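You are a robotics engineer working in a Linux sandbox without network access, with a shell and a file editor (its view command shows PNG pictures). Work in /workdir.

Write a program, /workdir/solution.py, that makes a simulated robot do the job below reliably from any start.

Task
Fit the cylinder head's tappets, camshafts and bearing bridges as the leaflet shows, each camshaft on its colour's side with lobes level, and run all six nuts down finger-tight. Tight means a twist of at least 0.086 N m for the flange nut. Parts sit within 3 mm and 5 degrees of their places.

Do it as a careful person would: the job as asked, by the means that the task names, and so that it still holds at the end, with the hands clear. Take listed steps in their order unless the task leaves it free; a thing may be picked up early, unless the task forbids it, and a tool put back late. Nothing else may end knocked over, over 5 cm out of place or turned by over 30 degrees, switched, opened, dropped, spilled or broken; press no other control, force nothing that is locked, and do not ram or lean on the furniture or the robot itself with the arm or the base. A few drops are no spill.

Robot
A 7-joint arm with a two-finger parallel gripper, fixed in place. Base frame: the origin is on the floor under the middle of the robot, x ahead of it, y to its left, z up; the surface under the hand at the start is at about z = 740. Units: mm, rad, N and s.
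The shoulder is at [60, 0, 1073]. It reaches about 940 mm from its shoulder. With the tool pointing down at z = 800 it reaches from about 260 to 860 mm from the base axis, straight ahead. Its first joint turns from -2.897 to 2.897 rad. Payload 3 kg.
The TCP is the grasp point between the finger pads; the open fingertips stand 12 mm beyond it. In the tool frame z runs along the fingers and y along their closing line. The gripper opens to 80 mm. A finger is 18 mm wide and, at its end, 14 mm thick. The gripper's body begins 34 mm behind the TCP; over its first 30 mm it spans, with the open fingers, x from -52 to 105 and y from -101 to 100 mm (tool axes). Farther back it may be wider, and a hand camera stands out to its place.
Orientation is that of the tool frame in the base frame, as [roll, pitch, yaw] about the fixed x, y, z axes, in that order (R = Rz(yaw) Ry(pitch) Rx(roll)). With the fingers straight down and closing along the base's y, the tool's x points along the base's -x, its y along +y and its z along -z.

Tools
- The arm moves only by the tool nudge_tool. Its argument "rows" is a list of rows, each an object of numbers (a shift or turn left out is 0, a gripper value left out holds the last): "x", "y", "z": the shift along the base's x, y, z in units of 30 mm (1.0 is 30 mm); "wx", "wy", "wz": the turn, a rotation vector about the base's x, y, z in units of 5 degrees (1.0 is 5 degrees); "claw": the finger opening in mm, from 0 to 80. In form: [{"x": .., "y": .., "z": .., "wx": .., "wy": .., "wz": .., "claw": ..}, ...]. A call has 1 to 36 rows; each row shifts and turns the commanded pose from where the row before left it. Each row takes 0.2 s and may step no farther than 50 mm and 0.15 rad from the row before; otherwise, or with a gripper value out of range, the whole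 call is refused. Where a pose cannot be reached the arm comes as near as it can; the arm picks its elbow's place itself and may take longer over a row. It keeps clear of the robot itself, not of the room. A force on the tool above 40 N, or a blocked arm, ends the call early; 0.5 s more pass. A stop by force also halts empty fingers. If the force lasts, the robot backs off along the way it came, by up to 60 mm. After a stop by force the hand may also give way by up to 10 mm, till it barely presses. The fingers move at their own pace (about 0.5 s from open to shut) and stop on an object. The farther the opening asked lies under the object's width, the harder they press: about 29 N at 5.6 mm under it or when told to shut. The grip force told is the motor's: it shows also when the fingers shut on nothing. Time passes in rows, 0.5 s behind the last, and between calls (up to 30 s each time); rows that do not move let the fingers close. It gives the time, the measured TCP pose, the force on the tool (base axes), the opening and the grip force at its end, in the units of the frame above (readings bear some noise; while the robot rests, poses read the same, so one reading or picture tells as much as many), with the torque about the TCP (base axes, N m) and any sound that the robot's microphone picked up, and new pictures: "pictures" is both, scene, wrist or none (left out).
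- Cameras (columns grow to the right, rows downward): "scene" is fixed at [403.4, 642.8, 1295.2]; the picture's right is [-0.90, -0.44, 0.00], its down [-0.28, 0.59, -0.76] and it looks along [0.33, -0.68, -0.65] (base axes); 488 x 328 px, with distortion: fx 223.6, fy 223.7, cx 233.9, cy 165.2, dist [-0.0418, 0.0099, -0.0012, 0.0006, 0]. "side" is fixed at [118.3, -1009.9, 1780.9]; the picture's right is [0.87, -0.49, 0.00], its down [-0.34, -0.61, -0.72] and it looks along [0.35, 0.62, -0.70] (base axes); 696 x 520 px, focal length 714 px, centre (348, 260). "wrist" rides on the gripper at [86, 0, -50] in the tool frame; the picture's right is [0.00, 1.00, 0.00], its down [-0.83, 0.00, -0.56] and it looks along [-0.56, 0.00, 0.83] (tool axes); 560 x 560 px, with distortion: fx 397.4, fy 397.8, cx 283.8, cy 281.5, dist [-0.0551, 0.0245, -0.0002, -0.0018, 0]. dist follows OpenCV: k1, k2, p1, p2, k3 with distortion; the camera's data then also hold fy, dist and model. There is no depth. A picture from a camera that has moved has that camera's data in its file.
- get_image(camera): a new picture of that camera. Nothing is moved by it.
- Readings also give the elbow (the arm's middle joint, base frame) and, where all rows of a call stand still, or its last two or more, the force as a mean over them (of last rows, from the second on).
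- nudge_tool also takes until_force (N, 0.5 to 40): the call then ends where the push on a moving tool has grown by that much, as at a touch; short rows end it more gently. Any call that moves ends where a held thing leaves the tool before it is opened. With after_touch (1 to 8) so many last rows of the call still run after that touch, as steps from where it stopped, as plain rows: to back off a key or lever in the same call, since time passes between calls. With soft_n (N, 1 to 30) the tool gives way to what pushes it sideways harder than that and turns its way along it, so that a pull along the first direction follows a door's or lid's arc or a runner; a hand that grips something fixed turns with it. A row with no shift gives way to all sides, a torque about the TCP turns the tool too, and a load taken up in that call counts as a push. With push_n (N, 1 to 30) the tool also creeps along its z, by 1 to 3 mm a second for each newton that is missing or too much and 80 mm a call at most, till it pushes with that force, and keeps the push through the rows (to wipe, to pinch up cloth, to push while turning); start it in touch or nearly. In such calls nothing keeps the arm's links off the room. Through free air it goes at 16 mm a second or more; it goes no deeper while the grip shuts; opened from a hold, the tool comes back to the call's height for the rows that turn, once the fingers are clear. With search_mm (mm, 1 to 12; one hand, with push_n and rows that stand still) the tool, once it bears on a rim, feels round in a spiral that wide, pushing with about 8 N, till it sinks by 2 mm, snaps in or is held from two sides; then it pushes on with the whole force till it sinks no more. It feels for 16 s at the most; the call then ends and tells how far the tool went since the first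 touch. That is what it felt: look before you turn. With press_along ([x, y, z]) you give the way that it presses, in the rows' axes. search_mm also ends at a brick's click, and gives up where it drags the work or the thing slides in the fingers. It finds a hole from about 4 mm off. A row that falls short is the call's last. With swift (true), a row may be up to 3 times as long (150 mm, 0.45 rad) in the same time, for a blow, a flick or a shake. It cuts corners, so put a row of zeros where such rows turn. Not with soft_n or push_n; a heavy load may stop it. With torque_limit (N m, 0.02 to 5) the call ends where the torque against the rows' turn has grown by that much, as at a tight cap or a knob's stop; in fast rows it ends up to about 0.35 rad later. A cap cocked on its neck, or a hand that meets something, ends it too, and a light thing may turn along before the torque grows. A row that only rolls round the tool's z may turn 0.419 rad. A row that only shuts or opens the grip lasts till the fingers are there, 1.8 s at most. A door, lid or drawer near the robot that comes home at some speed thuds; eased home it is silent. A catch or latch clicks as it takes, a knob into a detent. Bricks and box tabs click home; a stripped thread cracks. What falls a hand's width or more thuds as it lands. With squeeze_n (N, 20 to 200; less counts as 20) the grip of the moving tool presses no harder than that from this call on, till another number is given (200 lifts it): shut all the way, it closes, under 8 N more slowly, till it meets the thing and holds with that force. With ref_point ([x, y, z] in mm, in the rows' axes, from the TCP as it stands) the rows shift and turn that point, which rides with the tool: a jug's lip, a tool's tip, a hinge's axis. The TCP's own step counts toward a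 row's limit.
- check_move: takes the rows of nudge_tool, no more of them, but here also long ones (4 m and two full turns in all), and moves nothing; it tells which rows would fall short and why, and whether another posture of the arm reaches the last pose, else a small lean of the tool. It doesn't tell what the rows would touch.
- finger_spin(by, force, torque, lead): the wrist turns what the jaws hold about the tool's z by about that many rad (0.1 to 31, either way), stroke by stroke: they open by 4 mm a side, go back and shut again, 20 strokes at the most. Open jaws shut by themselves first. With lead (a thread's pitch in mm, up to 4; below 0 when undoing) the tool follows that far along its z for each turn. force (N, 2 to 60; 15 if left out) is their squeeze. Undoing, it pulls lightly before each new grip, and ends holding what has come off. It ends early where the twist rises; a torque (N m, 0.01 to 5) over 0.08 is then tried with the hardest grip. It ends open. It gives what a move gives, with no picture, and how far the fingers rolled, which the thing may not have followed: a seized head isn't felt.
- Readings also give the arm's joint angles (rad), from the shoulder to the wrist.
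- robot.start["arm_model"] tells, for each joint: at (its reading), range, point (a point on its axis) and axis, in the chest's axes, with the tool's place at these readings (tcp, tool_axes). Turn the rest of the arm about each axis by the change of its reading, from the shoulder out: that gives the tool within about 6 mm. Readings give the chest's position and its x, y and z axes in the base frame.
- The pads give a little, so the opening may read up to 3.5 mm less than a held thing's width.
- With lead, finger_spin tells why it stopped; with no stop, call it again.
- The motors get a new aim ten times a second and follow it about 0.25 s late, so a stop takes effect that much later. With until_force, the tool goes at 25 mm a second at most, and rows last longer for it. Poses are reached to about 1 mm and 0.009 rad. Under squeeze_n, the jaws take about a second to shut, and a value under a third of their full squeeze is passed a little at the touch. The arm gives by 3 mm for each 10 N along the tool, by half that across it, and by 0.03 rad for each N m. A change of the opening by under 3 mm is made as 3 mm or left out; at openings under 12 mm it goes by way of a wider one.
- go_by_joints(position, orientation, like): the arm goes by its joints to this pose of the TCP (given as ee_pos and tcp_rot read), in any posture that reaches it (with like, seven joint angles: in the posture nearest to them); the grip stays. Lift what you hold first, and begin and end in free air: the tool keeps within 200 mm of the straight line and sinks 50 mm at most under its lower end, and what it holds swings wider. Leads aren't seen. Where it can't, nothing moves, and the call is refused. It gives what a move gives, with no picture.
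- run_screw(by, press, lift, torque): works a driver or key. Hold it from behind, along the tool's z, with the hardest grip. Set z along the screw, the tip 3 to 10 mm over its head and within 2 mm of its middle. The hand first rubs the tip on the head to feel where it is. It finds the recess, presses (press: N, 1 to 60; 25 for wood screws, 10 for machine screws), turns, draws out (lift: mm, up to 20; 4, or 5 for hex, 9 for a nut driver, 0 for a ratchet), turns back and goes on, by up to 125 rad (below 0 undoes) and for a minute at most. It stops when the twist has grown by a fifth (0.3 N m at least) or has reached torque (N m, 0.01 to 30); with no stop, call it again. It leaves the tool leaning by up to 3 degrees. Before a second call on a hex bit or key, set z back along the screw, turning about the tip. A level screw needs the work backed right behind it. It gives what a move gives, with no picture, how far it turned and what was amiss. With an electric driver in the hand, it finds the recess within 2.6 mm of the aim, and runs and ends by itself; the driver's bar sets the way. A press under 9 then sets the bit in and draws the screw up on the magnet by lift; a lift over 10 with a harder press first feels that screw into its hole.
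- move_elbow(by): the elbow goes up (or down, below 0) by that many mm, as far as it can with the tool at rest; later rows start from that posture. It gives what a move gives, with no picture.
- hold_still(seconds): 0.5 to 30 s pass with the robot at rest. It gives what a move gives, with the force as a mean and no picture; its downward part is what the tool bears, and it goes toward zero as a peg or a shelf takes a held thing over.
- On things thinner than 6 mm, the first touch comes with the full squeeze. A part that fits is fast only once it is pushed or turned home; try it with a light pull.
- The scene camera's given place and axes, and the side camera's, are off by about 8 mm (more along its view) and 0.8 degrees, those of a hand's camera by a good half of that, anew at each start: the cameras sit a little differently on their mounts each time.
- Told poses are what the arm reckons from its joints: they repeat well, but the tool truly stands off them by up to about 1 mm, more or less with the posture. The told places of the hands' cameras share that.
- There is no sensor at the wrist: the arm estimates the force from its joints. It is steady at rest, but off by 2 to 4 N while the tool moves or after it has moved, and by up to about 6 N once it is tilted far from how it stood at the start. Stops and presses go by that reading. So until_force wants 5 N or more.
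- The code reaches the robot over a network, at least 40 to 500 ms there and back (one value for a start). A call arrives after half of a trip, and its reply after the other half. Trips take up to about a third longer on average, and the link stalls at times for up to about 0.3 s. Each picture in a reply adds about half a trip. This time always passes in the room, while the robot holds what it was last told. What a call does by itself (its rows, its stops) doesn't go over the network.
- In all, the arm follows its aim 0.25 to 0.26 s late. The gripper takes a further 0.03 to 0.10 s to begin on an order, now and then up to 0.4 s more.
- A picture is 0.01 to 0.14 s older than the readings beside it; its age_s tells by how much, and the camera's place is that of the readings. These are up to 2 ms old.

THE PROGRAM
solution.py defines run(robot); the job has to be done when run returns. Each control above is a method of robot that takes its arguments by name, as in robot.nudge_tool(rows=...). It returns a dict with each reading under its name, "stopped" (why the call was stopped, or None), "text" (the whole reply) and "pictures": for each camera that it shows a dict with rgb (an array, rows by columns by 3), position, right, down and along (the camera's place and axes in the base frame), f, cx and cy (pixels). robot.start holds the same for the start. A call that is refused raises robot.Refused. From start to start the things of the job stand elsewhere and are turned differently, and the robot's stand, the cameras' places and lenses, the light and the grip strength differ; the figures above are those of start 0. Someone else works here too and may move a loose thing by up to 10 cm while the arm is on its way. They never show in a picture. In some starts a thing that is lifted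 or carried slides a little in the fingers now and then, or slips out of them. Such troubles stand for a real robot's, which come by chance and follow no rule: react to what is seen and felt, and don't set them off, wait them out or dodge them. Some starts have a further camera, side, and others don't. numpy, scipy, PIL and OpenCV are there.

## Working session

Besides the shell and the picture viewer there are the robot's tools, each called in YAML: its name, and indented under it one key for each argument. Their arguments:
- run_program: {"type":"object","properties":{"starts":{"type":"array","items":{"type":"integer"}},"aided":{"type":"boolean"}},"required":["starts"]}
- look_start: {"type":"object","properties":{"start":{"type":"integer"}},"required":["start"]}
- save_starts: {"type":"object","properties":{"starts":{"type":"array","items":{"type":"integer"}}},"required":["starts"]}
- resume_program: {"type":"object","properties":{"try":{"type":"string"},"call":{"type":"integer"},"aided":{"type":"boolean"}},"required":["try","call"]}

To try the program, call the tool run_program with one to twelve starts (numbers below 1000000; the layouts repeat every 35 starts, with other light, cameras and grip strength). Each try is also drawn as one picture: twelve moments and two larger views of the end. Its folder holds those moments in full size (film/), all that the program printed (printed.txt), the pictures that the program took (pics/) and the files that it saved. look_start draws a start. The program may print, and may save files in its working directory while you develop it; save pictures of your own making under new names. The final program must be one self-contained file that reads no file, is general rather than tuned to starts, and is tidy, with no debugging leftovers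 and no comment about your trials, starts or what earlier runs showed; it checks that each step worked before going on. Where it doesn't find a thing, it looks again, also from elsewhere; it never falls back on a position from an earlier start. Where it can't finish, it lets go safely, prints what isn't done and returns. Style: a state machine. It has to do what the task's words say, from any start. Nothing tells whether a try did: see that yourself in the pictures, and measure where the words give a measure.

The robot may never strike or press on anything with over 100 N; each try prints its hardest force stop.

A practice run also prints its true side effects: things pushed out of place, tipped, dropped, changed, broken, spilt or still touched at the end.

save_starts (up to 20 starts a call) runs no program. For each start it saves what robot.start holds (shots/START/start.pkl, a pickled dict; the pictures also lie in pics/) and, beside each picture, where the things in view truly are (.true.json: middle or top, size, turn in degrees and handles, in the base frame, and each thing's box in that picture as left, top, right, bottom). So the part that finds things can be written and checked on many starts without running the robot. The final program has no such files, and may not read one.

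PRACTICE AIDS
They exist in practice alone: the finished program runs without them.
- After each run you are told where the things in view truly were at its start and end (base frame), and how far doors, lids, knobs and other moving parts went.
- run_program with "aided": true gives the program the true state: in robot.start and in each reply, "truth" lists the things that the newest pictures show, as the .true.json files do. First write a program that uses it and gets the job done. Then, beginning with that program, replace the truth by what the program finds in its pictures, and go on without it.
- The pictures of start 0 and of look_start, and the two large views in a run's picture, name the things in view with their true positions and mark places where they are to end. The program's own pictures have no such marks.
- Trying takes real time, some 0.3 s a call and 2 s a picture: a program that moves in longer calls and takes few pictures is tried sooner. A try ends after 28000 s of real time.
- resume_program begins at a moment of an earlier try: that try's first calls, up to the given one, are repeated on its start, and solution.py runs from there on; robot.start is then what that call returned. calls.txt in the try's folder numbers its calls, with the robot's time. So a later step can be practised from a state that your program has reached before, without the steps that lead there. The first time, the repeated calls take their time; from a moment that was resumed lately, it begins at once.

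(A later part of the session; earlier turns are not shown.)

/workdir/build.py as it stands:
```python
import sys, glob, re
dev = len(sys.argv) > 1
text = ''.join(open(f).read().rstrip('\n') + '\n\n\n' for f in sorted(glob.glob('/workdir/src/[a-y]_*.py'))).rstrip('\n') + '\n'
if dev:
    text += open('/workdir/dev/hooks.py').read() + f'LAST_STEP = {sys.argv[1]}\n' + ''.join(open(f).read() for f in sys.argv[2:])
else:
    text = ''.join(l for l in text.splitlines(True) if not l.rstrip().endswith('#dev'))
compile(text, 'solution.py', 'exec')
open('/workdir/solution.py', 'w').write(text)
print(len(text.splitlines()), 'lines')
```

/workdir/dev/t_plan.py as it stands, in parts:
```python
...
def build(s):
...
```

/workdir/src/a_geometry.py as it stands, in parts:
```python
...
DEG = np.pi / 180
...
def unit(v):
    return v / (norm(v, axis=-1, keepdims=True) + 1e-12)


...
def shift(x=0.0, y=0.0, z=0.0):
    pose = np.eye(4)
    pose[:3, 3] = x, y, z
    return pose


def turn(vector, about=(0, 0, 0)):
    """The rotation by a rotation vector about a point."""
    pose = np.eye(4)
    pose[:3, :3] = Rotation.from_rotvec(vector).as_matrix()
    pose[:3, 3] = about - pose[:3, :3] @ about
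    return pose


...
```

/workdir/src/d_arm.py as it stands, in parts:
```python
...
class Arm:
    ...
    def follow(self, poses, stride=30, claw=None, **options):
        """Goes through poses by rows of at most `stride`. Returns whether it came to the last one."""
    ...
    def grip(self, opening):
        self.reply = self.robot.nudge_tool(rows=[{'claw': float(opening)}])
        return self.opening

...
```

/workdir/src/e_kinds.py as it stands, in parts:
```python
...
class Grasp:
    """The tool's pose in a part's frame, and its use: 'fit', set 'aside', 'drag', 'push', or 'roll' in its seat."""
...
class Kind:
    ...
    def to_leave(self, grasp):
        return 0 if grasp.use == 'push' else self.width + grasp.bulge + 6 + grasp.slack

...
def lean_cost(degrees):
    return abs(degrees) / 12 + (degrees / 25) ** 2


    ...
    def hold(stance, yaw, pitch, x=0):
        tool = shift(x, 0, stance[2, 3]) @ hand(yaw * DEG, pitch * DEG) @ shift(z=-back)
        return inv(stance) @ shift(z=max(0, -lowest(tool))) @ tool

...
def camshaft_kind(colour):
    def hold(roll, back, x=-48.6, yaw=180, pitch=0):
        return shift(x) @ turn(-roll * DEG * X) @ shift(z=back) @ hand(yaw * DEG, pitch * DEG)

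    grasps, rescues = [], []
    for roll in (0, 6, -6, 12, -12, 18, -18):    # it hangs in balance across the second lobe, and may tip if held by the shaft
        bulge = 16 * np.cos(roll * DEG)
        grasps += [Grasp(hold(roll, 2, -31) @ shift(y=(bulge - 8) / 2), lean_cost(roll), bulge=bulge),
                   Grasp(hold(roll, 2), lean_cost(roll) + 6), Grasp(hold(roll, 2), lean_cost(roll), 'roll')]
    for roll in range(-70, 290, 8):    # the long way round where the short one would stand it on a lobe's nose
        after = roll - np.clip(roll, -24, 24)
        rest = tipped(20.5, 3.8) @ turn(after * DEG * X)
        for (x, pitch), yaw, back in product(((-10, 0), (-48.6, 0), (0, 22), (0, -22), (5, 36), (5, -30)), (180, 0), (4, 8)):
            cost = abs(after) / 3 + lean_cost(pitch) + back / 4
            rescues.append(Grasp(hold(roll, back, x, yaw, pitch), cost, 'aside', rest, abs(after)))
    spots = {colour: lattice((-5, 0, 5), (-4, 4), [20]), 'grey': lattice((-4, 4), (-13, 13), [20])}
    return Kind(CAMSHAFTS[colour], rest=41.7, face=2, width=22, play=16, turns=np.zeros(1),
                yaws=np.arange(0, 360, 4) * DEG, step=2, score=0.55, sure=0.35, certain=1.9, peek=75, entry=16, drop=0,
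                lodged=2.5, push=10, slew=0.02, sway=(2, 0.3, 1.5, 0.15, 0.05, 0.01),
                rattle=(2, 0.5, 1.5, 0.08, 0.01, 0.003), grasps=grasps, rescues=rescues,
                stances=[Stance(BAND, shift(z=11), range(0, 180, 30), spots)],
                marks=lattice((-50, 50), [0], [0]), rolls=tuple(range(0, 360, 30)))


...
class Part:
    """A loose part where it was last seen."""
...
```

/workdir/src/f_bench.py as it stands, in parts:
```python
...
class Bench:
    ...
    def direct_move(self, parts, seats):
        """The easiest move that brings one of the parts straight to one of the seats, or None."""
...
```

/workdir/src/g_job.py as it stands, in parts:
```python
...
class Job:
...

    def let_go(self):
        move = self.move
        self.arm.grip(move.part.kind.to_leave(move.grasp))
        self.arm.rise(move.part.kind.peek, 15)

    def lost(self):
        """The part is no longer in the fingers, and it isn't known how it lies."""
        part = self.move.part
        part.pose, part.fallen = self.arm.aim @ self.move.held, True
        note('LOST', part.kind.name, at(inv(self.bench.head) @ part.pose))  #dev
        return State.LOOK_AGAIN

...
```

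```bash
cd /workdir && python3 - <<'E'
import re
p='src/e_kinds.py'; s=open(p).read()
old=s[s.index("    grasps, rescues = [], []\n    for roll in (0, 6"):s.index("    for roll in range(-70, 290, 8)")]
new='''    grasps, rescues = [], []
    for roll in (0, 6, -6, 12, -12, 18, -18):    # it hangs in balance across the second lobe, and may tip if held by the shaft
        bulge = 16 * np.cos(roll * DEG)
        grasps += [Grasp(hold(roll, 2, -31) @ shift(y=(bulge - 8) / 2), lean_cost(roll), bulge=bulge),
                   Grasp(hold(roll, 2), lean_cost(roll) + 6)]
    for roll, pitch, (x, yaw) in product((0, 6, -6, 12, -12), (0, 14, -14), ((-49, 180), (49, 0))):
        grasps.append(Grasp(hold(roll, 2, x, yaw, pitch), lean_cost(roll) + lean_cost(pitch) + (x > 0), 'roll'))
'''
s=s.replace(old,new); open(p,'w').write(s)
p='src/g_job.py'; s=open(p).read()
old=s[s.index("    def let_go(self):"):s.index("    def lost(self):")]
new='''    def let_go(self):
        """Opens the fingers and draws them off along their faces, so that they don't hook the part."""
        move, arm, kind = self.move, self.arm, self.move.part.kind
        arm.grip(kind.to_leave(move.grasp))
        across = arm.aim[:3, 1]
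        off = shift(*20 * unit(Z - across[2] * across)) @ arm.aim
        arm.follow([off, shift(z=kind.peek) @ arm.aim], 15)
'''
s=s.replace(old,new+'\n'); open(p,'w').write(s)
E
cat dev/core.py | head -20; python3 build.py 6; cat > dev/t_lv.py <<'E'
from t_plan import *
for s in range(35):
    b=build(s); b.loose=[]; out=[]
    for last in (5,6):
      for x in b.seats: x.filled=x.step<=last
      for seat in b.seats:
        if seat.kind.rolls_in_seat:
            seat.filled=False
            for r in (5,-5):
                p=Part(seat.kind,b.head@seat.pose@turn(r*DEG*X),score=3,seat=seat); b.loose=[p]
                m=b.direct_move([p],[seat]); out.append('--' if m is None else f'{m.cost:.0f}')
            seat.filled=True; b.loose=[]
    print(s,' '.join(out),end=' | ',flush=True)
E
cd dev && (cd .. && PYTHONPATH=dev python3 dev/t_lv.py)
```

```text
import glob as _g, os as _o
_d=_o.path.dirname(_o.path.abspath(__file__))+'/../src/'
for _f in sorted(_g.glob(_d+'[a-y]_*.py')): exec(compile(open(_f).read(),_f,'exec'))
import pickle, time, json, sys
np.set_printoptions(precision=2,suppress=True,linewidth=200)
def overlay(view,items,s=1.0,gamma=1.0,rot=True):
    im=cv2.resize(np.ascontiguousarray(view.rgb[...,::-1]),None,fx=s,fy=s,interpolation=cv2.INTER_CUBIC)
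    if gamma!=1: im=(255*(im/255.)**gamma).astype(np.uint8)
    for it in items:
        shape,pose=it[:2]; covers=it[2] if len(it)>2 else ()
        e=traced_in(pose,shape.edges(carried(inv(pose),at(view.camera))))[:,0]; e=e[view.shows(e,covers)]
        for p in view.project(e)[0]: cv2.circle(im,tuple(int(v) for v in np.round(((p+.5)*s-.5)*16)),12,(0,255,0),-1,cv2.LINE_AA,4)
    return cv2.rotate(im,cv2.ROTATE_180) if rot else im
def label(im,t): 
    im=np.ascontiguousarray(im); cv2.putText(im,str(t),(3,15),0,0.5,(0,255,255),1); return im
def mont(ims,nc,out='pics/a.png',scale=1.0):
    ims=[cv2.resize(i,None,fx=scale,fy=scale,interpolation=cv2.INTER_CUBIC if scale>1 else cv2.INTER_AREA) for i in ims]
    while len(ims)%nc: ims.append(np.zeros_like(ims[0]))
    cv2.imwrite(out,np.vstack([np.hstack(ims[r*nc:(r+1)*nc]) for r in range(len(ims)//nc)]))
def xyyaw(p): return np.r_[at(p),heading(p[:,0])/DEG]
2006 linesTraceback (most recent call last):
  File "/workdir/dev/t_lv.py", line 1, in <module>
    from t_plan import *
  File "/workdir/dev/t_plan.py", line 1, in <module>
    from core import *
  File "/workdir/dev/core.py", line 3, in <module>
    for _f in sorted(_g.glob(_d+'[a-y]_*.py')): exec(compile(open(_f).read(),_f,'exec'))
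                                                ~~~~^^^^^^^^^^^^^^^^^^^^^^^^^^^^^^^^^^^^
  File "/workdir/dev/../src/a_geometry.py", line 12, in <module>
    import cv2
ModuleNotFoundError: No module named 'cv2'
```

```bash
cd /workdir && python3 dev/t_lv.py
```

```text
0 2 2 2 2 2 2 2 2 | 1 3 3 3 3 3 3 3 3 | 2 3 3 3 3 3 3 3 3 | 3 3 3 3 3 3 3 3 3 | 4 3 3 3 3 3 3 3 3 | 5 3 3 3 3 3 3 3 3 | 6 3 3 3 3 3 3 3 3 | 7 3 3 3 3 3 3 3 3 | 8 3 3 3 3 3 3 3 3 | 9 3 3 3 3 3 3 3 3 | 10 3 3 3 3 3 3 3 3 | 11 3 3 3 3 3 3 3 3 | 12 3 3 3 3 3 3 3 3 | 13 2 2 2 2 2 2 2 2 | 14 3 3 3 3 3 3 3 3 | 15 3 3 3 3 3 3 3 3 | 16 4 4 3 3 4 4 3 3 | 17 3 3 3 3 3 3 3 3 | 18 3 3 3 3 3 3 3 3 | 19 3 3 3 3 3 3 3 3 | 20 3 3 3 3 3 3 3 3 | 21 4 4 3 3 4 4 3 3 | 22 3 3 3 3 3 3 3 3 | 23 3 3 3 3 3 3 3 3 | 24 3 3 3 3 3 3 3 3 | 25 3 3 3 3 3 3 3 3 | 26 3 3 3 3 3 3 3 3 | 27 3 3 3 3 3 3 3 3 | 28 3 3 3 3 3 3 3 3 | 29 3 3 3 3 3 3 3 3 | 30 3 3 3 3 3 3 3 3 | 31 3 3 3 3 3 3 3 3 | 32 3 3 3 3 3 3 3 3 | 33 4 4 3 3 4 4 3 3 | 34 3 3 3 3 3 3 3 3 | 
```

```bash
cd /workdir && python3 dev/t_plan.py 27; grep -E "have bridge" runs/016_start377/notes.txt | sed 's/  */ /g'| cut -c1-150;  grep -E "move bridge|have bridge" runs/014_start377/notes.txt | sed 's/  */ /g'| cut -c1-150; grep -n "cal " runs/016_start377/notes.txt | head -3
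```

```text
27 3 bridge[-140.  -33.] c17.1 p-30 r0 y-100 ASIDE push
52 have bridge 3 [-371. -87.]1.58 [-276. -133.]1.52 [-140. -33.]1.47
243 have bridge 1 [-140. -33.]1.47 [-115. -241.]1.21
278 have bridge 1 [-140. -33.]1.47 [-290. -241.]1.11
52 have bridge 3 [-371. -87.]1.58 [-276. -133.]1.53 [-140. -33.]1.48
294 move bridge [-139.8 -33.1 -89. ] push c17.1 [-46.6 -30. -0. ] -> aside 0.0 [-142.5 -133. -89. ] [ -1.6 -30. -0. ]
337 have bridge 3 [-275. -133.]1.61 [-141. -126.]1.53 [-370. -87.]1.45 [-352. -91.]1.22
398 move bridge [-275.1 -133.1 -89. ] fit c1.5 [-137.9 -0. -0. ] -> [ 0. 0. 35.] [90. -0. 0.]
435 move bridge [-141.2 -125.9 -89. ] fit c3.1 [41.9 -0. -0. ] -> [100. 0. 35.] [90. -0. 0.]
486 have bridge 1 [-371. -88.]1.59 [ -78. -241.]1.20
486 move bridge [-370.9 -87.8 -89. ] fit c2.8 [23.5 -0. -0. ] -> [-100. 0. 35.] [90. -0. 0.]
509 have bridge 1 [ -78. -241.]1.20 [-279. -104.]1.54
509 move bridge [-278.5 -103.6 -89. ] fit c2.8 [-156.4 -0. -0. ] -> [-100. 0. 35.] [90. -0. 0.]
962 have bridge 0 [ -78. -241.]1.20
1705 have bridge 0 [ -78. -241.]1.20
1738 have bridge 0 [ -78. -241.]1.20
5:30 cal [547.9 266.2 840.6][  0.   0. -45.] [ 3.2 -0.1 -4.9][-0.4  0.4  0.2]
7:52 cal [548.  266.2 840.7][  0.   0. -45.] [ 3.8  0.8 -5.3][-0.3  0.3  0.2]
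```

run_program:
  starts: [390,391,393,397,399,402,404,406,408,409]

```text
start 390: the program ran to its end; ended at 1621 s after 509 calls; force stops 0; side effects: none; picture: runs/017_start390/film.png
truly, at the start (base frame, mm): blue inlet camshaft middle [706.0, 178.0, 781.0], turned -52.0 degrees; wide bucket tappet middle [160.0, 641.0, 753.0], turned -16.0 degrees; wide bucket tappet middle [478.0, 557.0, 753.0], turned -24.0 degrees; wide bucket tappet middle [414.0, 631.0, 753.0], turned -70.0 degrees; wide bucket tappet middle [396.0, 548.0, 753.0], turned -67.0 degrees; red exhaust camshaft middle [764.0, 224.0, 781.0], turned -52.0 degrees; narrow bucket tappet middle [294.0, 629.0, 753.0], turned -16.0 degrees; narrow bucket tappet middle [444.0, 497.0, 753.0], turned -49.0 degrees; narrow bucket tappet middle [216.0, 708.0, 753.0], turned -76.0 degrees; narrow bucket tappet middle [285.0, 550.0, 753.0], turned -51.0 degrees; bearing bridge middle [134.0, 541.0, 751.0], turned -41.0 degrees; bearing bridge middle [186.0, 490.0, 751.0], turned -33.0 degrees; bearing bridge middle [282.0, 424.0, 751.0], turned -70.0 degrees; flange nut middle [491.0, 170.0, 746.0], turned -65.0 degrees; flange nut middle [557.0, 168.0, 746.0], turned -11.0 degrees; flange nut middle [563.0, 92.0, 746.0], turned -8.0 degrees
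truly, at the end (base frame, mm): blue inlet camshaft middle [497.0, 372.0, 864.0], turned -45.0 degrees; wide bucket tappet middle [555.0, 316.0, 835.0], turned -32.0 degrees; wide bucket tappet middle [457.0, 413.0, 835.0], turned -100.0 degrees; wide bucket tappet middle [483.0, 386.0, 835.0], turned -87.0 degrees; wide bucket tappet middle [528.0, 342.0, 835.0], turned -97.0 degrees; red exhaust camshaft middle [441.0, 316.0, 864.0], turned -45.0 degrees; narrow bucket tappet middle [498.0, 258.0, 835.0], turned -55.0 degrees; narrow bucket tappet middle [401.0, 357.0, 835.0], turned -126.0 degrees; narrow bucket tappet middle [427.0, 329.0, 835.0], turned -139.0 degrees; bearing bridge middle [478.0, 335.0, 875.0], turned 135.0 degrees; bearing bridge middle [548.0, 265.0, 875.0], turned -45.0 degrees; bearing bridge middle [406.0, 407.0, 875.0], turned -45.0 degrees; flange nut middle [597.0, 314.0, 892.0], turned -81.0 degrees; flange nut middle [499.0, 216.0, 892.0], turned -84.0 degrees; flange nut middle [358.0, 358.0, 892.0], turned -25.0 degrees; flange nut middle [526.0, 385.0, 892.0], turned -83.0 degrees

start 391: the program ran to its end; ended at 1559 s after 512 calls; force stops 0; side effects: none; picture: runs/017_start391/film.png
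truly, at the start (base frame, mm): blue inlet camshaft middle [824.0, 109.0, 781.0], turned -58.0 degrees; wide bucket tappet middle [349.0, 518.0, 753.0], turned -48.0 degrees; wide bucket tappet middle [454.0, 499.0, 753.0], turned -70.0 degrees; wide bucket tappet middle [474.0, 637.0, 753.0], turned -26.0 degrees; wide bucket tappet middle [587.0, 450.0, 753.0], turned -62.0 degrees; red exhaust camshaft middle [887.0, 147.0, 781.0], turned -58.0 degrees; narrow bucket tappet middle [533.0, 483.0, 753.0], turned -60.0 degrees; narrow bucket tappet middle [528.0, 395.0, 753.0], turned -42.0 degrees; narrow bucket tappet middle [396.0, 587.0, 753.0], turned -47.0 degrees; narrow bucket tappet middle [497.0, 437.0, 753.0], turned -23.0 degrees; bearing bridge middle [273.0, 418.0, 751.0], turned -64.0 degrees; bearing bridge middle [348.0, 395.0, 751.0], turned -50.0 degrees; bearing bridge middle [429.0, 309.0, 751.0], turned -25.0 degrees; flange nut middle [653.0, 24.0, 746.0], turned -84.0 degrees; flange nut middle [685.0, -41.0, 746.0], turned -45.0 degrees; flange nut middle [806.0, -88.0, 746.0], turned -24.0 degrees
truly, at the end (base frame, mm): blue inlet camshaft middle [639.0, 302.0, 864.0], turned -45.0 degrees; wide bucket tappet middle [598.0, 342.0, 835.0], turned -140.0 degrees; wide bucket tappet middle [669.0, 271.0, 835.0], turned -86.0 degrees; wide bucket tappet middle [696.0, 245.0, 835.0], turned -36.0 degrees; wide bucket tappet middle [625.0, 315.0, 835.0], turned -63.0 degrees; red exhaust camshaft middle [582.0, 245.0, 864.0], turned -45.0 degrees; narrow bucket tappet middle [569.0, 259.0, 835.0], turned -2.0 degrees; narrow bucket tappet middle [639.0, 188.0, 835.0], turned -57.0 degrees; narrow bucket tappet middle [542.0, 286.0,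 835.0], turned -78.0 degrees; narrow bucket tappet middle [612.0, 215.0, 835.0], turned -53.0 degrees; bearing bridge middle [619.0, 265.0, 875.0], turned 135.0 degrees; bearing bridge middle [689.0, 195.0, 875.0], turned -44.0 degrees; bearing bridge middle [548.0, 336.0, 875.0], turned -45.0 degrees; flange nut middle [641.0, 146.0, 892.0], turned -84.0 degrees; flange nut middle [570.0, 216.0, 892.0], turned -144.0 degrees; flange nut middle [738.0, 243.0, 892.0], turned 97.0 degrees

start 393: the program ran to its end; ended at 1696 s after 479 calls; force stops 0; side effects: none; picture: runs/017_start393/film.png
truly, at the start (base frame, mm): blue inlet camshaft middle [677.0, 126.0, 781.0], turned -44.0 degrees; wide bucket tappet middle [171.0, 658.0, 753.0], turned -8.0 degrees; wide bucket tappet middle [409.0, 481.0, 753.0], turned -31.0 degrees; wide bucket tappet middle [344.0, 705.0, 753.0], turned -6.0 degrees; wide bucket tappet middle [443.0, 561.0, 753.0], turned -16.0 degrees; red exhaust camshaft middle [729.0, 179.0, 781.0], turned -44.0 degrees; narrow bucket tappet middle [337.0, 551.0, 753.0], turned -68.0 degrees; narrow bucket tappet middle [302.0, 488.0, 753.0], turned -24.0 degrees; narrow bucket tappet middle [224.0, 622.0, 753.0], turned -56.0 degrees; narrow bucket tappet middle [285.0, 600.0, 753.0], turned -45.0 degrees; bearing bridge middle [119.0, 512.0, 751.0], turned -70.0 degrees; bearing bridge middle [208.0, 492.0, 751.0], turned -49.0 degrees; bearing bridge middle [295.0, 381.0, 751.0], turned -41.0 degrees; flange nut middle [521.0, 189.0, 746.0], turned -46.0 degrees; flange nut middle [457.0, 76.0, 746.0], turned -35.0 degrees; flange nut middle [506.0, 30.0, 746.0], turned -28.0 degrees
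truly, at the end (base frame, mm): blue inlet camshaft middle [498.0, 372.0, 864.0], turned -45.0 degrees; wide bucket tappet middle [528.0, 342.0, 835.0], turned -53.0 degrees; wide bucket tappet middle [554.0, 315.0, 835.0], turned -31.0 degrees; wide bucket tappet middle [457.0, 413.0, 835.0], turned -95.0 degrees; wide bucket tappet middle [484.0, 386.0, 835.0], turned -30.0 degrees; red exhaust camshaft middle [441.0, 316.0, 864.0], turned -45.0 degrees; narrow bucket tappet middle [498.0, 259.0, 835.0], turned -112.0 degrees; narrow bucket tappet middle [471.0, 286.0, 835.0], turned -69.0 degrees; narrow bucket tappet middle [400.0, 357.0, 835.0], turned -86.0 degrees; narrow bucket tappet middle [427.0, 330.0, 835.0], turned -87.0 degrees; bearing bridge middle [477.0, 336.0, 875.0], turned 135.0 degrees; bearing bridge middle [548.0, 266.0, 875.0], turned -45.0 degrees; bearing bridge middle [407.0, 407.0, 875.0], turned -44.0 degrees; flange nut middle [597.0, 314.0, 892.0], turned -83.0 degrees; flange nut middle [358.0, 358.0, 892.0], turned -25.0 degrees; flange nut middle [455.0, 455.0, 892.0], turned -143.0 degrees

start 397: the program ran to its end; ended at 1558 s after 552 calls; force stops 1, the hardest at 40 N; side effects: none; picture: runs/017_start397/film.png
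truly, at the start (base frame, mm): blue inlet camshaft middle [820.0, 90.0, 781.0], turned -58.0 degrees; wide bucket tappet middle [265.0, 596.0, 753.0], turned -32.0 degrees; wide bucket tappet middle [375.0, 417.0, 753.0], turned -45.0 degrees; wide bucket tappet middle [386.0, 570.0, 753.0], turned -79.0 degrees; wide bucket tappet middle [591.0, 479.0, 753.0], turned -25.0 degrees; red exhaust camshaft middle [882.0, 129.0, 781.0], turned -58.0 degrees; narrow bucket tappet middle [467.0, 470.0, 753.0], turned -14.0 degrees; narrow bucket tappet middle [514.0, 498.0, 753.0], turned -20.0 degrees; narrow bucket tappet middle [367.0, 686.0, 753.0], turned -20.0 degrees; narrow bucket tappet middle [462.0, 547.0, 753.0], turned -47.0 degrees; bearing bridge middle [233.0, 473.0, 751.0], turned -9.0 degrees; bearing bridge middle [273.0, 389.0, 751.0], turned -39.0 degrees; bearing bridge middle [374.0, 298.0, 751.0], turned -40.0 degrees; flange nut middle [527.0, 24.0, 746.0], turned -29.0 degrees; flange nut middle [621.0, -7.0, 746.0], turned -26.0 degrees; flange nut middle [616.0, -88.0, 746.0], turned -59.0 degrees
truly, at the end (base frame, mm): blue inlet camshaft middle [568.0, 302.0, 864.0], turned -45.0 degrees; wide bucket tappet middle [625.0, 245.0, 835.0], turned -92.0 degrees; wide bucket tappet middle [527.0, 342.0, 835.0], turned -120.0 degrees; wide bucket tappet middle [598.0, 271.0, 835.0], turned -107.0 degrees; wide bucket tappet middle [554.0, 315.0, 835.0], turned -85.0 degrees; red exhaust camshaft middle [511.0, 245.0, 864.0], turned -45.0 degrees; narrow bucket tappet middle [498.0, 259.0, 835.0], turned -44.0 degrees; narrow bucket tappet middle [569.0, 188.0, 835.0], turned -65.0 degrees; narrow bucket tappet middle [471.0, 286.0, 835.0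], turned -64.0 degrees; bearing bridge middle [549.0, 265.0, 875.0], turned -45.0 degrees; bearing bridge middle [619.0, 194.0, 875.0], turned -45.0 degrees; bearing bridge middle [477.0, 336.0, 875.0], turned -44.0 degrees; flange nut middle [597.0, 314.0, 892.0], turned 97.0 degrees; flange nut middle [526.0, 385.0, 892.0], turned -27.0 degrees; flange nut middle [499.0, 216.0, 892.0], turned 39.0 degrees; flange nut middle [570.0, 146.0, 892.0], turned -17.0 degrees

start 399: the program ran to its end; ended at 1596 s after 491 calls; force stops 0; side effects: none; picture: runs/017_start399/film.png
truly, at the start (base frame, mm): blue inlet camshaft middle [733.0, 143.0, 781.0], turned -50.0 degrees; wide bucket tappet middle [220.0, 637.0, 753.0], turned -36.0 degrees; wide bucket tappet middle [412.0, 483.0, 753.0], turned -50.0 degrees; wide bucket tappet middle [442.0, 621.0, 753.0], turned -35.0 degrees; wide bucket tappet middle [504.0, 594.0, 753.0], turned -57.0 degrees; red exhaust camshaft middle [790.0, 190.0, 781.0], turned -50.0 degrees; narrow bucket tappet middle [303.0, 607.0, 753.0], turned -50.0 degrees; narrow bucket tappet middle [519.0, 510.0, 753.0], turned -78.0 degrees; narrow bucket tappet middle [180.0, 680.0, 753.0], turned -50.0 degrees; narrow bucket tappet middle [284.0, 538.0, 753.0], turned -37.0 degrees; bearing bridge middle [155.0, 536.0, 751.0], turned -16.0 degrees; bearing bridge middle [288.0, 371.0, 751.0], turned -22.0 degrees; bearing bridge middle [216.0, 417.0, 751.0], turned -37.0 degrees; flange nut middle [518.0, 186.0, 746.0], turned -34.0 degrees; flange nut middle [532.0, 131.0, 746.0], turned -60.0 degrees; flange nut middle [628.0, -34.0, 746.0], turned -63.0 degrees
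truly, at the end (base frame, mm): blue inlet camshaft middle [497.0, 372.0, 864.0], turned -45.0 degrees; wide bucket tappet middle [484.0, 386.0, 835.0], turned -66.0 degrees; wide bucket tappet middle [554.0, 315.0, 835.0], turned -51.0 degrees; wide bucket tappet middle [528.0, 342.0, 835.0], turned -142.0 degrees; wide bucket tappet middle [457.0, 413.0, 835.0], turned 91.0 degrees; red exhaust camshaft middle [441.0, 316.0, 864.0], turned -45.0 degrees; narrow bucket tappet middle [400.0, 357.0, 835.0], turned 84.0 degrees; narrow bucket tappet middle [471.0, 286.0, 835.0], turned 26.0 degrees; narrow bucket tappet middle [427.0, 329.0, 835.0], turned -80.0 degrees; narrow bucket tappet middle [498.0, 259.0, 835.0], turned -68.0 degrees; bearing bridge middle [478.0, 336.0, 875.0], turned -45.0 degrees; bearing bridge middle [407.0, 406.0, 875.0], turned -45.0 degrees; bearing bridge middle [548.0, 266.0, 875.0], turned 135.0 degrees; flange nut middle [597.0, 314.0, 892.0], turned -24.0 degrees; flange nut middle [455.0, 455.0, 892.0], turned -39.0 degrees; flange nut middle [526.0, 385.0, 892.0], turned -84.0 degrees

start 402: the program ran to its end; ended at 1632 s after 553 calls; force stops 0; side effects: none; picture: runs/017_start402/film.png
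truly, at the start (base frame, mm): blue inlet camshaft middle [799.0, 38.0, 781.0], turned -51.0 degrees; wide bucket tappet middle [248.0, 463.0, 753.0], turned -36.0 degrees; wide bucket tappet middle [374.0, 419.0, 753.0], turned -43.0 degrees; wide bucket tappet middle [426.0, 544.0, 753.0], turned -60.0 degrees; wide bucket tappet middle [487.0, 415.0, 753.0], turned -18.0 degrees; red exhaust camshaft middle [856.0, 84.0, 781.0], turned -51.0 degrees; narrow bucket tappet middle [384.0, 329.0, 753.0], turned -19.0 degrees; narrow bucket tappet middle [483.0, 336.0, 753.0], turned -29.0 degrees; narrow bucket tappet middle [430.0, 621.0, 753.0], turned -73.0 degrees; narrow bucket tappet middle [495.0, 523.0, 753.0], turned -10.0 degrees; bearing bridge middle [192.0, 363.0, 751.0], turned -20.0 degrees; bearing bridge middle [279.0, 323.0, 751.0], turned -41.0 degrees; bearing bridge middle [376.0, 230.0, 751.0], turned -33.0 degrees; flange nut middle [629.0, 60.0, 746.0], turned -49.0 degrees; flange nut middle [612.0, -134.0, 746.0], turned -39.0 degrees; flange nut middle [694.0, -122.0, 746.0], turned -74.0 degrees
truly, at the end (base frame, mm): blue inlet camshaft middle [568.0, 231.0, 864.0], turned -45.0 degrees; wide bucket tappet middle [625.0, 174.0, 835.0], turned -87.0 degrees; wide bucket tappet middle [528.0, 271.0, 835.0], turned -92.0 degrees; wide bucket tappet middle [598.0, 201.0, 835.0], turned -89.0 degrees; wide bucket tappet middle [554.0, 245.0, 835.0], turned -33.0 degrees; red exhaust camshaft middle [511.0, 174.0, 864.0], turned -45.0 degrees; narrow bucket tappet middle [542.0, 144.0, 835.0], turned -49.0 degrees; narrow bucket tappet middle [471.0, 215.0, 835.0], turned -116.0 degrees; narrow bucket tappet middle [498.0, 188.0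, 835.0], turned -13.0 degrees; bearing bridge middle [548.0, 195.0, 875.0], turned -44.0 degrees; bearing bridge middle [619.0, 124.0, 875.0], turned -45.0 degrees; bearing bridge middle [477.0, 266.0, 875.0], turned -45.0 degrees; flange nut middle [668.0, 173.0, 892.0], turned -22.0 degrees; flange nut middle [570.0, 75.0, 892.0], turned 104.0 degrees; flange nut middle [429.0, 216.0, 892.0], turned -17.0 degrees; flange nut middle [499.0, 146.0, 892.0], turned -77.0 degrees
  return _methods._mean(a, axis=axis, dtype=dtype,
  ret = ret.dtype.type(ret / rcount)

start 404: the program ran to its end; ended at 1645 s after 591 calls; force stops 0; side effects: none; picture: runs/017_start404/film.png
truly, at the start (base frame, mm): blue inlet camshaft middle [467.0, -38.0, 781.0], turned -80.0 degrees; wide bucket tappet middle [382.0, 665.0, 753.0], turned -80.0 degrees; wide bucket tappet middle [484.0, 509.0, 753.0], turned -94.0 degrees; wide bucket tappet middle [608.0, 515.0, 753.0], turned -69.0 degrees; wide bucket tappet middle [548.0, 447.0, 753.0], turned -122.0 degrees; red exhaust camshaft middle [540.0, -26.0, 781.0], turned -80.0 degrees; narrow bucket tappet middle [345.0, 467.0, 753.0], turned -94.0 degrees; narrow bucket tappet middle [398.0, 477.0, 753.0], turned -84.0 degrees; narrow bucket tappet middle [502.0, 701.0, 753.0], turned -64.0 degrees; narrow bucket tappet middle [513.0, 566.0, 753.0], turned -65.0 degrees; bearing bridge middle [334.0, 583.0, 751.0], turned -90.0 degrees; bearing bridge middle [334.0, 530.0, 751.0], turned -83.0 degrees; bearing bridge middle [392.0, 397.0, 751.0], turned -94.0 degrees; flange nut middle [289.0, 96.0, 746.0], turned -74.0 degrees; flange nut middle [297.0, 30.0, 746.0], turned -76.0 degrees; flange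 nut middle [295.0, -103.0, 746.0], turned -113.0 degrees
truly, at the end (base frame, mm): blue inlet camshaft middle [465.0, 262.0, 864.0], turned -90.0 degrees; wide bucket tappet middle [465.0, 281.0, 835.0], turned -151.0 degrees; wide bucket tappet middle [465.0, 319.0, 835.0], turned -109.0 degrees; wide bucket tappet middle [465.0, 219.0, 835.0], turned -83.0 degrees; wide bucket tappet middle [465.0, 181.0, 835.0], turned -122.0 degrees; red exhaust camshaft middle [385.0, 262.0, 864.0], turned -90.0 degrees; narrow bucket tappet middle [385.0, 319.0, 835.0], turned -139.0 degrees; narrow bucket tappet middle [385.0, 181.0, 835.0], turned -129.0 degrees; narrow bucket tappet middle [385.0, 219.0, 835.0], turned -35.0 degrees; narrow bucket tappet middle [385.0, 281.0, 835.0], turned -78.0 degrees; bearing bridge middle [425.0, 250.0, 875.0], turned -90.0 degrees; bearing bridge middle [425.0, 150.0, 875.0], turned -90.0 degrees; bearing bridge middle [425.0, 351.0, 875.0], turned -90.0 degrees; flange nut middle [356.0, 350.0, 892.0], turned -124.0 degrees; flange nut middle [494.0, 350.0, 892.0], turned -71.0 degrees; flange nut middle [494.0, 250.0, 892.0], turned -7.0 degrees

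start 406: the program ran to its end; ended at 1640 s after 487 calls; force stops 0; side effects: none; picture: runs/017_start406/film.png
truly, at the start (base frame, mm): blue inlet camshaft middle [693.0, 137.0, 781.0], turned -29.0 degrees; wide bucket tappet middle [225.0, 658.0, 753.0], turned -53.0 degrees; wide bucket tappet middle [309.0, 552.0, 753.0], turned -41.0 degrees; wide bucket tappet middle [347.0, 662.0, 753.0], turned -23.0 degrees; wide bucket tappet middle [508.0, 555.0, 753.0], turned -40.0 degrees; red exhaust camshaft middle [730.0, 201.0, 781.0], turned -29.0 degrees; narrow bucket tappet middle [279.0, 595.0, 753.0], turned -55.0 degrees; narrow bucket tappet middle [293.0, 384.0, 753.0], turned -78.0 degrees; narrow bucket tappet middle [420.0, 694.0, 753.0], turned -41.0 degrees; narrow bucket tappet middle [466.0, 607.0, 753.0], turned -62.0 degrees; bearing bridge middle [151.0, 540.0, 751.0], turned -65.0 degrees; bearing bridge middle [208.0, 475.0, 751.0], turned -32.0 degrees; bearing bridge middle [244.0, 404.0, 751.0], turned -48.0 degrees; flange nut middle [521.0, 188.0, 746.0], turned -17.0 degrees; flange nut middle [530.0, 102.0, 746.0], turned -82.0 degrees; flange nut middle [711.0, -19.0, 746.0], turned -54.0 degrees
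truly, at the end (base frame, mm): blue inlet camshaft middle [498.0, 372.0, 864.0], turned -45.0 degrees; wide bucket tappet middle [483.0, 386.0, 835.0], turned -79.0 degrees; wide bucket tappet middle [528.0, 342.0, 835.0], turned -72.0 degrees; wide bucket tappet middle [456.0, 413.0, 835.0], turned 110.0 degrees; wide bucket tappet middle [554.0, 315.0, 835.0], turned -97.0 degrees; red exhaust camshaft middle [440.0, 316.0, 864.0], turned -45.0 degrees; narrow bucket tappet middle [471.0, 286.0, 835.0], turned -86.0 degrees; narrow bucket tappet middle [400.0, 356.0, 835.0], turned 118.0 degrees; narrow bucket tappet middle [498.0, 259.0, 835.0], turned -71.0 degrees; narrow bucket tappet middle [427.0, 329.0, 835.0], turned 71.0 degrees; bearing bridge middle [477.0, 335.0, 875.0], turned 135.0 degrees; bearing bridge middle [548.0, 265.0, 875.0], turned -45.0 degrees; bearing bridge middle [406.0, 407.0, 875.0], turned -45.0 degrees; flange nut middle [597.0, 314.0, 892.0], turned -81.0 degrees; flange nut middle [455.0, 455.0, 892.0], turned -83.0 degrees; flange nut middle [526.0, 385.0, 892.0], turned 38.0 degrees

start 408: the program ran to its end; ended at 1567 s after 513 calls; force stops 0; side effects: none; picture: runs/017_start408/film.png
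truly, at the start (base frame, mm): blue inlet camshaft middle [660.0, 529.0, 781.0], turned 12.0 degrees; wide bucket tappet middle [111.0, 643.0, 753.0], turned -16.0 degrees; wide bucket tappet middle [114.0, 513.0, 753.0], turned 7.0 degrees; wide bucket tappet middle [66.0, 585.0, 753.0], turned -12.0 degrees; wide bucket tappet middle [250.0, 520.0, 753.0], turned 13.0 degrees; red exhaust camshaft middle [644.0, 602.0, 781.0], turned 12.0 degrees; narrow bucket tappet middle [32.0, 507.0, 753.0], turned 7.0 degrees; narrow bucket tappet middle [213.0, 587.0, 753.0], turned 5.0 degrees; narrow bucket tappet middle [21.0, 688.0, 753.0], turned -26.0 degrees; narrow bucket tappet middle [198.0, 514.0, 753.0], turned 15.0 degrees; bearing bridge middle [43.0, 371.0, 751.0], turned 12.0 degrees; bearing bridge middle [112.0, 380.0, 751.0], turned 10.0 degrees; bearing bridge middle [241.0, 368.0, 751.0], turned 27.0 degrees; flange nut middle [548.0, 444.0, 746.0], turned 15.0 degrees; flange nut middle [709.0, 357.0, 746.0], turned 7.0 degrees; flange nut middle [657.0, 367.0, 746.0], turned -1.0 degrees
truly, at the end (base frame, mm): blue inlet camshaft middle [388.0, 515.0, 864.0], turned 0.0 degrees; wide bucket tappet middle [431.0, 515.0, 835.0], turned -45.0 degrees; wide bucket tappet middle [331.0, 515.0, 835.0], turned -8.0 degrees; wide bucket tappet middle [369.0, 515.0, 835.0], turned -42.0 degrees; red exhaust camshaft middle [389.0, 435.0, 864.0], turned 0.0 degrees; narrow bucket tappet middle [332.0, 435.0, 835.0], turned -37.0 degrees; narrow bucket tappet middle [431.0, 435.0, 835.0], turned -71.0 degrees; narrow bucket tappet middle [369.0, 435.0, 835.0], turned 2.0 degrees; bearing bridge middle [501.0, 475.0, 875.0], turned 0.0 degrees; bearing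 bridge middle [400.0, 475.0, 875.0], turned 0.0 degrees; bearing bridge middle [300.0, 475.0, 875.0], turned 0.0 degrees; flange nut middle [500.0, 544.0, 892.0], turned 21.0 degrees; flange nut middle [400.0, 406.0, 892.0], turned 6.0 degrees; flange nut middle [400.0, 544.0, 892.0], turned 22.0 degrees; flange nut middle [500.0, 406.0, 892.0], turned -39.0 degrees; flange nut middle [300.0, 544.0, 892.0], turned 22.0 degrees

start 409: the program ran to its end; ended at 1809 s after 640 calls; force stops 0; side effects: none; picture: runs/017_start409/film.png
truly, at the start (base frame, mm): blue inlet camshaft middle [-18.0, -557.0, 781.0], turned -176.0 degrees; wide bucket tappet middle [704.0, -514.0, 753.0], turned -154.0 degrees; wide bucket tappet middle [468.0, -392.0, 753.0], turned -156.0 degrees; wide bucket tappet middle [575.0, -518.0, 753.0], turned 150.0 degrees; wide bucket tappet middle [477.0, -666.0, 753.0], turned 173.0 degrees; red exhaust camshaft middle [-13.0, -631.0, 781.0], turned -176.0 degrees; narrow bucket tappet middle [644.0, -591.0, 753.0], turned -160.0 degrees; narrow bucket tappet middle [445.0, -530.0, 753.0], turned -164.0 degrees; narrow bucket tappet middle [756.0, -447.0, 753.0], turned 164.0 degrees; narrow bucket tappet middle [558.0, -691.0, 753.0], turned 171.0 degrees; bearing bridge middle [695.0, -391.0, 751.0], turned -172.0 degrees; bearing bridge middle [613.0, -350.0, 751.0], turned 173.0 degrees; bearing bridge middle [536.0, -383.0, 751.0], turned -179.0 degrees; flange nut middle [122.0, -314.0, 746.0], turned 179.0 degrees; flange nut middle [26.0, -303.0, 746.0], turned -176.0 degrees; flange nut middle [-94.0, -476.0, 746.0], turned -147.0 degrees
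truly, at the end (base frame, mm): blue inlet camshaft middle [311.0, -515.0, 864.0], turned -180.0 degrees; wide bucket tappet middle [231.0, -515.0, 835.0], turned 85.0 degrees; wide bucket tappet middle [269.0, -515.0, 835.0], turned -38.0 degrees; wide bucket tappet middle [331.0, -515.0, 835.0], turned 106.0 degrees; wide bucket tappet middle [369.0, -515.0, 835.0], turned -67.0 degrees; red exhaust camshaft middle [311.0, -435.0, 864.0], turned 180.0 degrees; narrow bucket tappet middle [269.0, -435.0, 835.0], turned -114.0 degrees; narrow bucket tappet middle [231.0, -435.0, 835.0], turned -164.0 degrees; narrow bucket tappet middle [369.0, -435.0, 835.0], turned 172.0 degrees; narrow bucket tappet middle [331.0, -435.0, 835.0], turned 82.0 degrees; bearing bridge middle [200.0, -475.0, 875.0], turned -180.0 degrees; bearing bridge middle [300.0, -475.0, 875.0], turned 180.0 degrees; bearing bridge middle [400.0, -475.0, 875.0], turned 180.0 degrees; flange nut middle [400.0, -406.0, 892.0], turned 148.0 degrees; flange nut middle [400.0, -544.0, 892.0], turned -98.0 degrees; flange nut middle [300.0, -406.0, 892.0], turned -160.0 degrees
```

```bash
cd /workdir && for r in runs/017_*; do n=$(basename $r); echo "== $n: $(grep -c 'Not done' $r/printed.txt) not done; $(head -c 200 $r/printed.txt | tr '\n' ' ')"; ./ev $n 0 99999 120 | head -14; done
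```

```text
== 017_start390: 0 not done; 
234 LOST red tappet [-252.6 66.1 -32.6]
250 leads q0.77 s3.22 [-297 76 -87] t4 | q0.39 s1.46 [-101 65 38] t91 
281 examined q0.72 s2.99 [-297 75 -86.9] t0
1402 move nut [126.9 -107.5 -94 ] aside c13.0 [127.5 -31 -0 ] -> aside 0.0 [140 -140 -94] [175 -31 -0]
1406 move nut [125.6 -107.9 -94 ] aside c13.7 [-56.6 22 -0 ] -> aside 0.0 [140 -140 -94] [-5 22 0]
== 017_start391: 0 not done; 
280 move bridge [-164.6 -103.4 -89 ] drag c10.4 [65.4 -0 -0 ] -> aside 0.0 [-143.7 -159.7 -89 ] [110.3 -0 -0 ]
310 leads 
656 MISSED nut [185.9 -147 -94 ]
670 leads 
1016 MISSED nut [373.9 -119.4 -94 ]
1028 leads 
1036 MISSED nut [168.8 -97.7 -94 ]
1049 leads 
== 017_start393: 0 not done; 
509 move bridge [-160.7 -96.6 -89 ] fit c8.8 [49.2 -12 -0 ] -> aside 0.0 [-210 -105 -89] [75 -12 0]
1474 move nut [134.4 -73.3 -94 ] aside c15.4 [124.4 -31 -0 ] -> aside 0.0 [175 -105 -94] [155 -31 -0]
== 017_start397: 0 not done; 
300 move bridge [-145.9 -99.3 -89 ] drag c9.2 [49.6 -0 0 ] -> aside 0.0 [-142.7 -139.2 -89 ] [94.6 -0 -0 ]
325 leads 
373 STOP stopped in row 1: the force on the tool passed its limit at 40 N (the readings are from after the stop); the co
458 MISSED nut [145.4 -183.5 -94 ]
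471 leads 
643 MISSED nut [353 -55.4 -94 ]
655 leads 
1168 LOST nut [116.8 -68.3 73 ]
1183 leads q0.85 s3.03 [141 -68 -95] t178 | q0.69 s2.62 [86 16 53] t102 
1212 examined q0.73 s2.73 [140.8 -68.8 -92.7] t1 | q0.39 s1.29 [105.1 -68.8 61.5] t178 
1379 move nut [140.8 -68.8 -94 ] aside c10.5 [127.5 -31 0 ] -> aside 0.0 [175 -70 -94] [155.1 -31 -0 ]
== 017_start399: 0 not done; 
91 MISSED blue tappet [-226.7 176.6 -87 ]
105 leads 
352 move bridge [-158.4 -108 -89 ] drag c9.9 [67.7 -0 -0 ] -> aside 0.0 [-135.3 -163.4 -89 ] [112.6 -0 0 ]
383 leads 
1401 move nut [134.2 -77.3 -94 ] aside c11.3 [124 -31 0] -> aside 0.0 [175 -70 -94] [145 -31 -0]
== 017_start402: 0 not done; 
numpy/_core/fromnumeric.py:3860: RuntimeWarning: Mean of empty slice.   return _methods._mean(a, axis=axi
268 MISSED red tappet [-145.6 54.6 -87.2]
280 leads 
316 move bridge [-147.3 -95.8 -89 ] drag c10.1 [57.2 -0 -0 ] -> aside 0.0 [-158.4 -144.6 -89 ] [102.1 -0 -0 ]
337 no way False [345.8 197.4 1076.4] [-30 24 0] 370.76 -1.91 [2.852, 0.578, -2.091, 2.915, 0.806, 0.721, -1.065]
356 leads 
486 == SEARCH
514 leads 
1430 move nut [152 -38.2 -94 ] aside c9.8 [109.3 -31 0 ] -> aside 0.0 [175 -35 -94] [165 -31 -0]
1434 MISSED nut [152 -38.2 -94 ]
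1449 leads 
== 017_start404: 0 not done; 
280 move bridge [-146.8 -32.8 -89 ] drag c13.7 [-3.5 -22 -0 ] -> aside 0.0 [-152.5 -122.6 -89 ] [86.4 -22 -0 ]
316 leads 
470 move nut [312 -91 -94] aside c7.3 [28.5 12 -0 ] -> aside 0.0 [315 -70 -94] [119.9 12 -0 ]
477 move nut [311.2 -90.8 -94 ] aside c6.8 [23.9 12 -0 ] -> aside 0.0 [315 -70 -94] [119.9 12 -0 ]
666 move nut [353.7 -130.8 -94 ] aside c7.7 [-13.7 12 0 ] -> aside 0.0 [385 -105 -94] [59.9 12 -0 ]
671 move nut [353.2 -130.2 -94.2] aside c7.1 [-22.7 12 -0 ] -> aside 0.0 [385 -105 -94] [59.9 12 -0 ]
858 move nut [154.2 -136.1 -94 ] aside c8.9 [12.6 12 0 ] -> aside 0.0 [210 -70 -94] [29.9 12 -0 ]
1054 move nut [220 -128.6 -94 ] aside c9.2 [64.7 22 0 ] -> aside 0.0 [245 -70 -94] [149.9 22 -0 ]
1060 move nut [219.5 -128.7 -94 ] aside c8.7 [133.5 -22 0 ] -> aside 0.0 [210 -70 -94] [179.9 -22 0 ]
1263 move nut [221.2 -194.1 -94 ] aside c10.6 [0.4 31 -0 ] -> aside 0.0 [210 -70 -94] [-0.1 31 -0 ]
1269 move nut [220.9 -193.7 -94 ] aside c10.1 [9.7 31 -0 ] -> aside 0.0 [210 -70 -94] [-0.1 31 -0 ]
1459 move nut [148.6 -60.1 -94 ] aside c11.1 [94.4 -31 0 ] -> aside 0.0 [175 -70 -94] [159.9 -31 0 ]
== 017_start406: 0 not done; 
92 MISSED blue tappet [-323.1 138.6 -87 ]
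106 leads 
1399 move nut [134.9 -73.8 -94 ] aside c11.4 [126.8 -31 0 ] -> aside 0.0 [175 -70 -94] [125 -31 0]
1412 MISSED nut [135.8 -73.8 -93.9]
1431 leads 
1431 move nut [135.2 -73.9 -94 ] aside c16.0 [126.6 -31 0 ] -> aside 0.0 [175 -70 -94] [125 -31 0]
1439 move nut [135.5 -73.8 -93.9] aside c14.6 [131 -31 -0] -> aside 0.0 [175 -70 -94] [135 -31 -0]
== 017_start408: 0 not done; 
297 move bridge [-158.8 -107 -89 ] drag c11.1 [116.9 -0 0 ] -> aside 0.0 [-127 -169.4 -89 ] [116.9 -0 -0 ]
326 leads 
1000 LOST nut [159.3 -145.8 -69.8]
1016 leads q0.62 s2.94 [159 -146 -99] t178 | q0.72 s2.36 [-45 -91 -18] t102 
1048 examined q0.72 s3.00 [159.4 -146.4 -94 ] t2
1378 move nut [147.6 -31.1 -94 ] aside c11.4 [154.8 -31 0 ] -> aside 0.0 [175 -35 -94] [170 -31 -0]
== 017_start409: 0 not done; 
87 MISSED blue tappet [-275 42.9 -87 ]
99 leads 
230 LOST red tappet [-254.7 -5.9 22 ]
245 leads q0.73 s3.17 [-276 -9 -87] t2 | q0.27 s1.85 [-336 107 -64] t2 
277 examined q0.78 s3.15 [-275.3 -8.5 -86.8] t0
328 move red tappet [-258.2 216.3 -87 ] aside c10.1 [90 27 0] -> aside 0.0 [-245 105 -87] [-90 27 0]
375 move red tappet [-145.4 55.2 -87 ] aside c12.9 [15 45 -0] -> aside 0.0 [-175 105 -87] [-150 45 -0]
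560 LOST bridge [-185.2 -52.4 47.2]
572 leads q0.78 s3.17 [-204 -68 -88] t0 | q0.64 s2.78 [-204 -68 -74] t11
614 examined q0.81 s3.16 [-204.2 -67.8 -89.1] t1 | q0.24 s1.59 [-154.6 -40.3 -69.3] t16 
614 move bridge [-204.2 -67.8 -89 ] drag c11.4 [-84.8 -0 -0 ] -> aside 0.0 [-197.8 -137.5 -89 ] [95.2 -0 -0 ]
658 leads 
1554 move nut [163.5 -26.8 -94 ] aside c7.8 [-12 -12 0] -> aside 0.0 [175 -35 -94] [-180 -12 -0]
1558 move nut [162.9 -26.7 -94.6] aside c7.2 [-7.1 -12 0 ] -> aside 0.0 [175 -35 -94] [-180 -12 -0]
```

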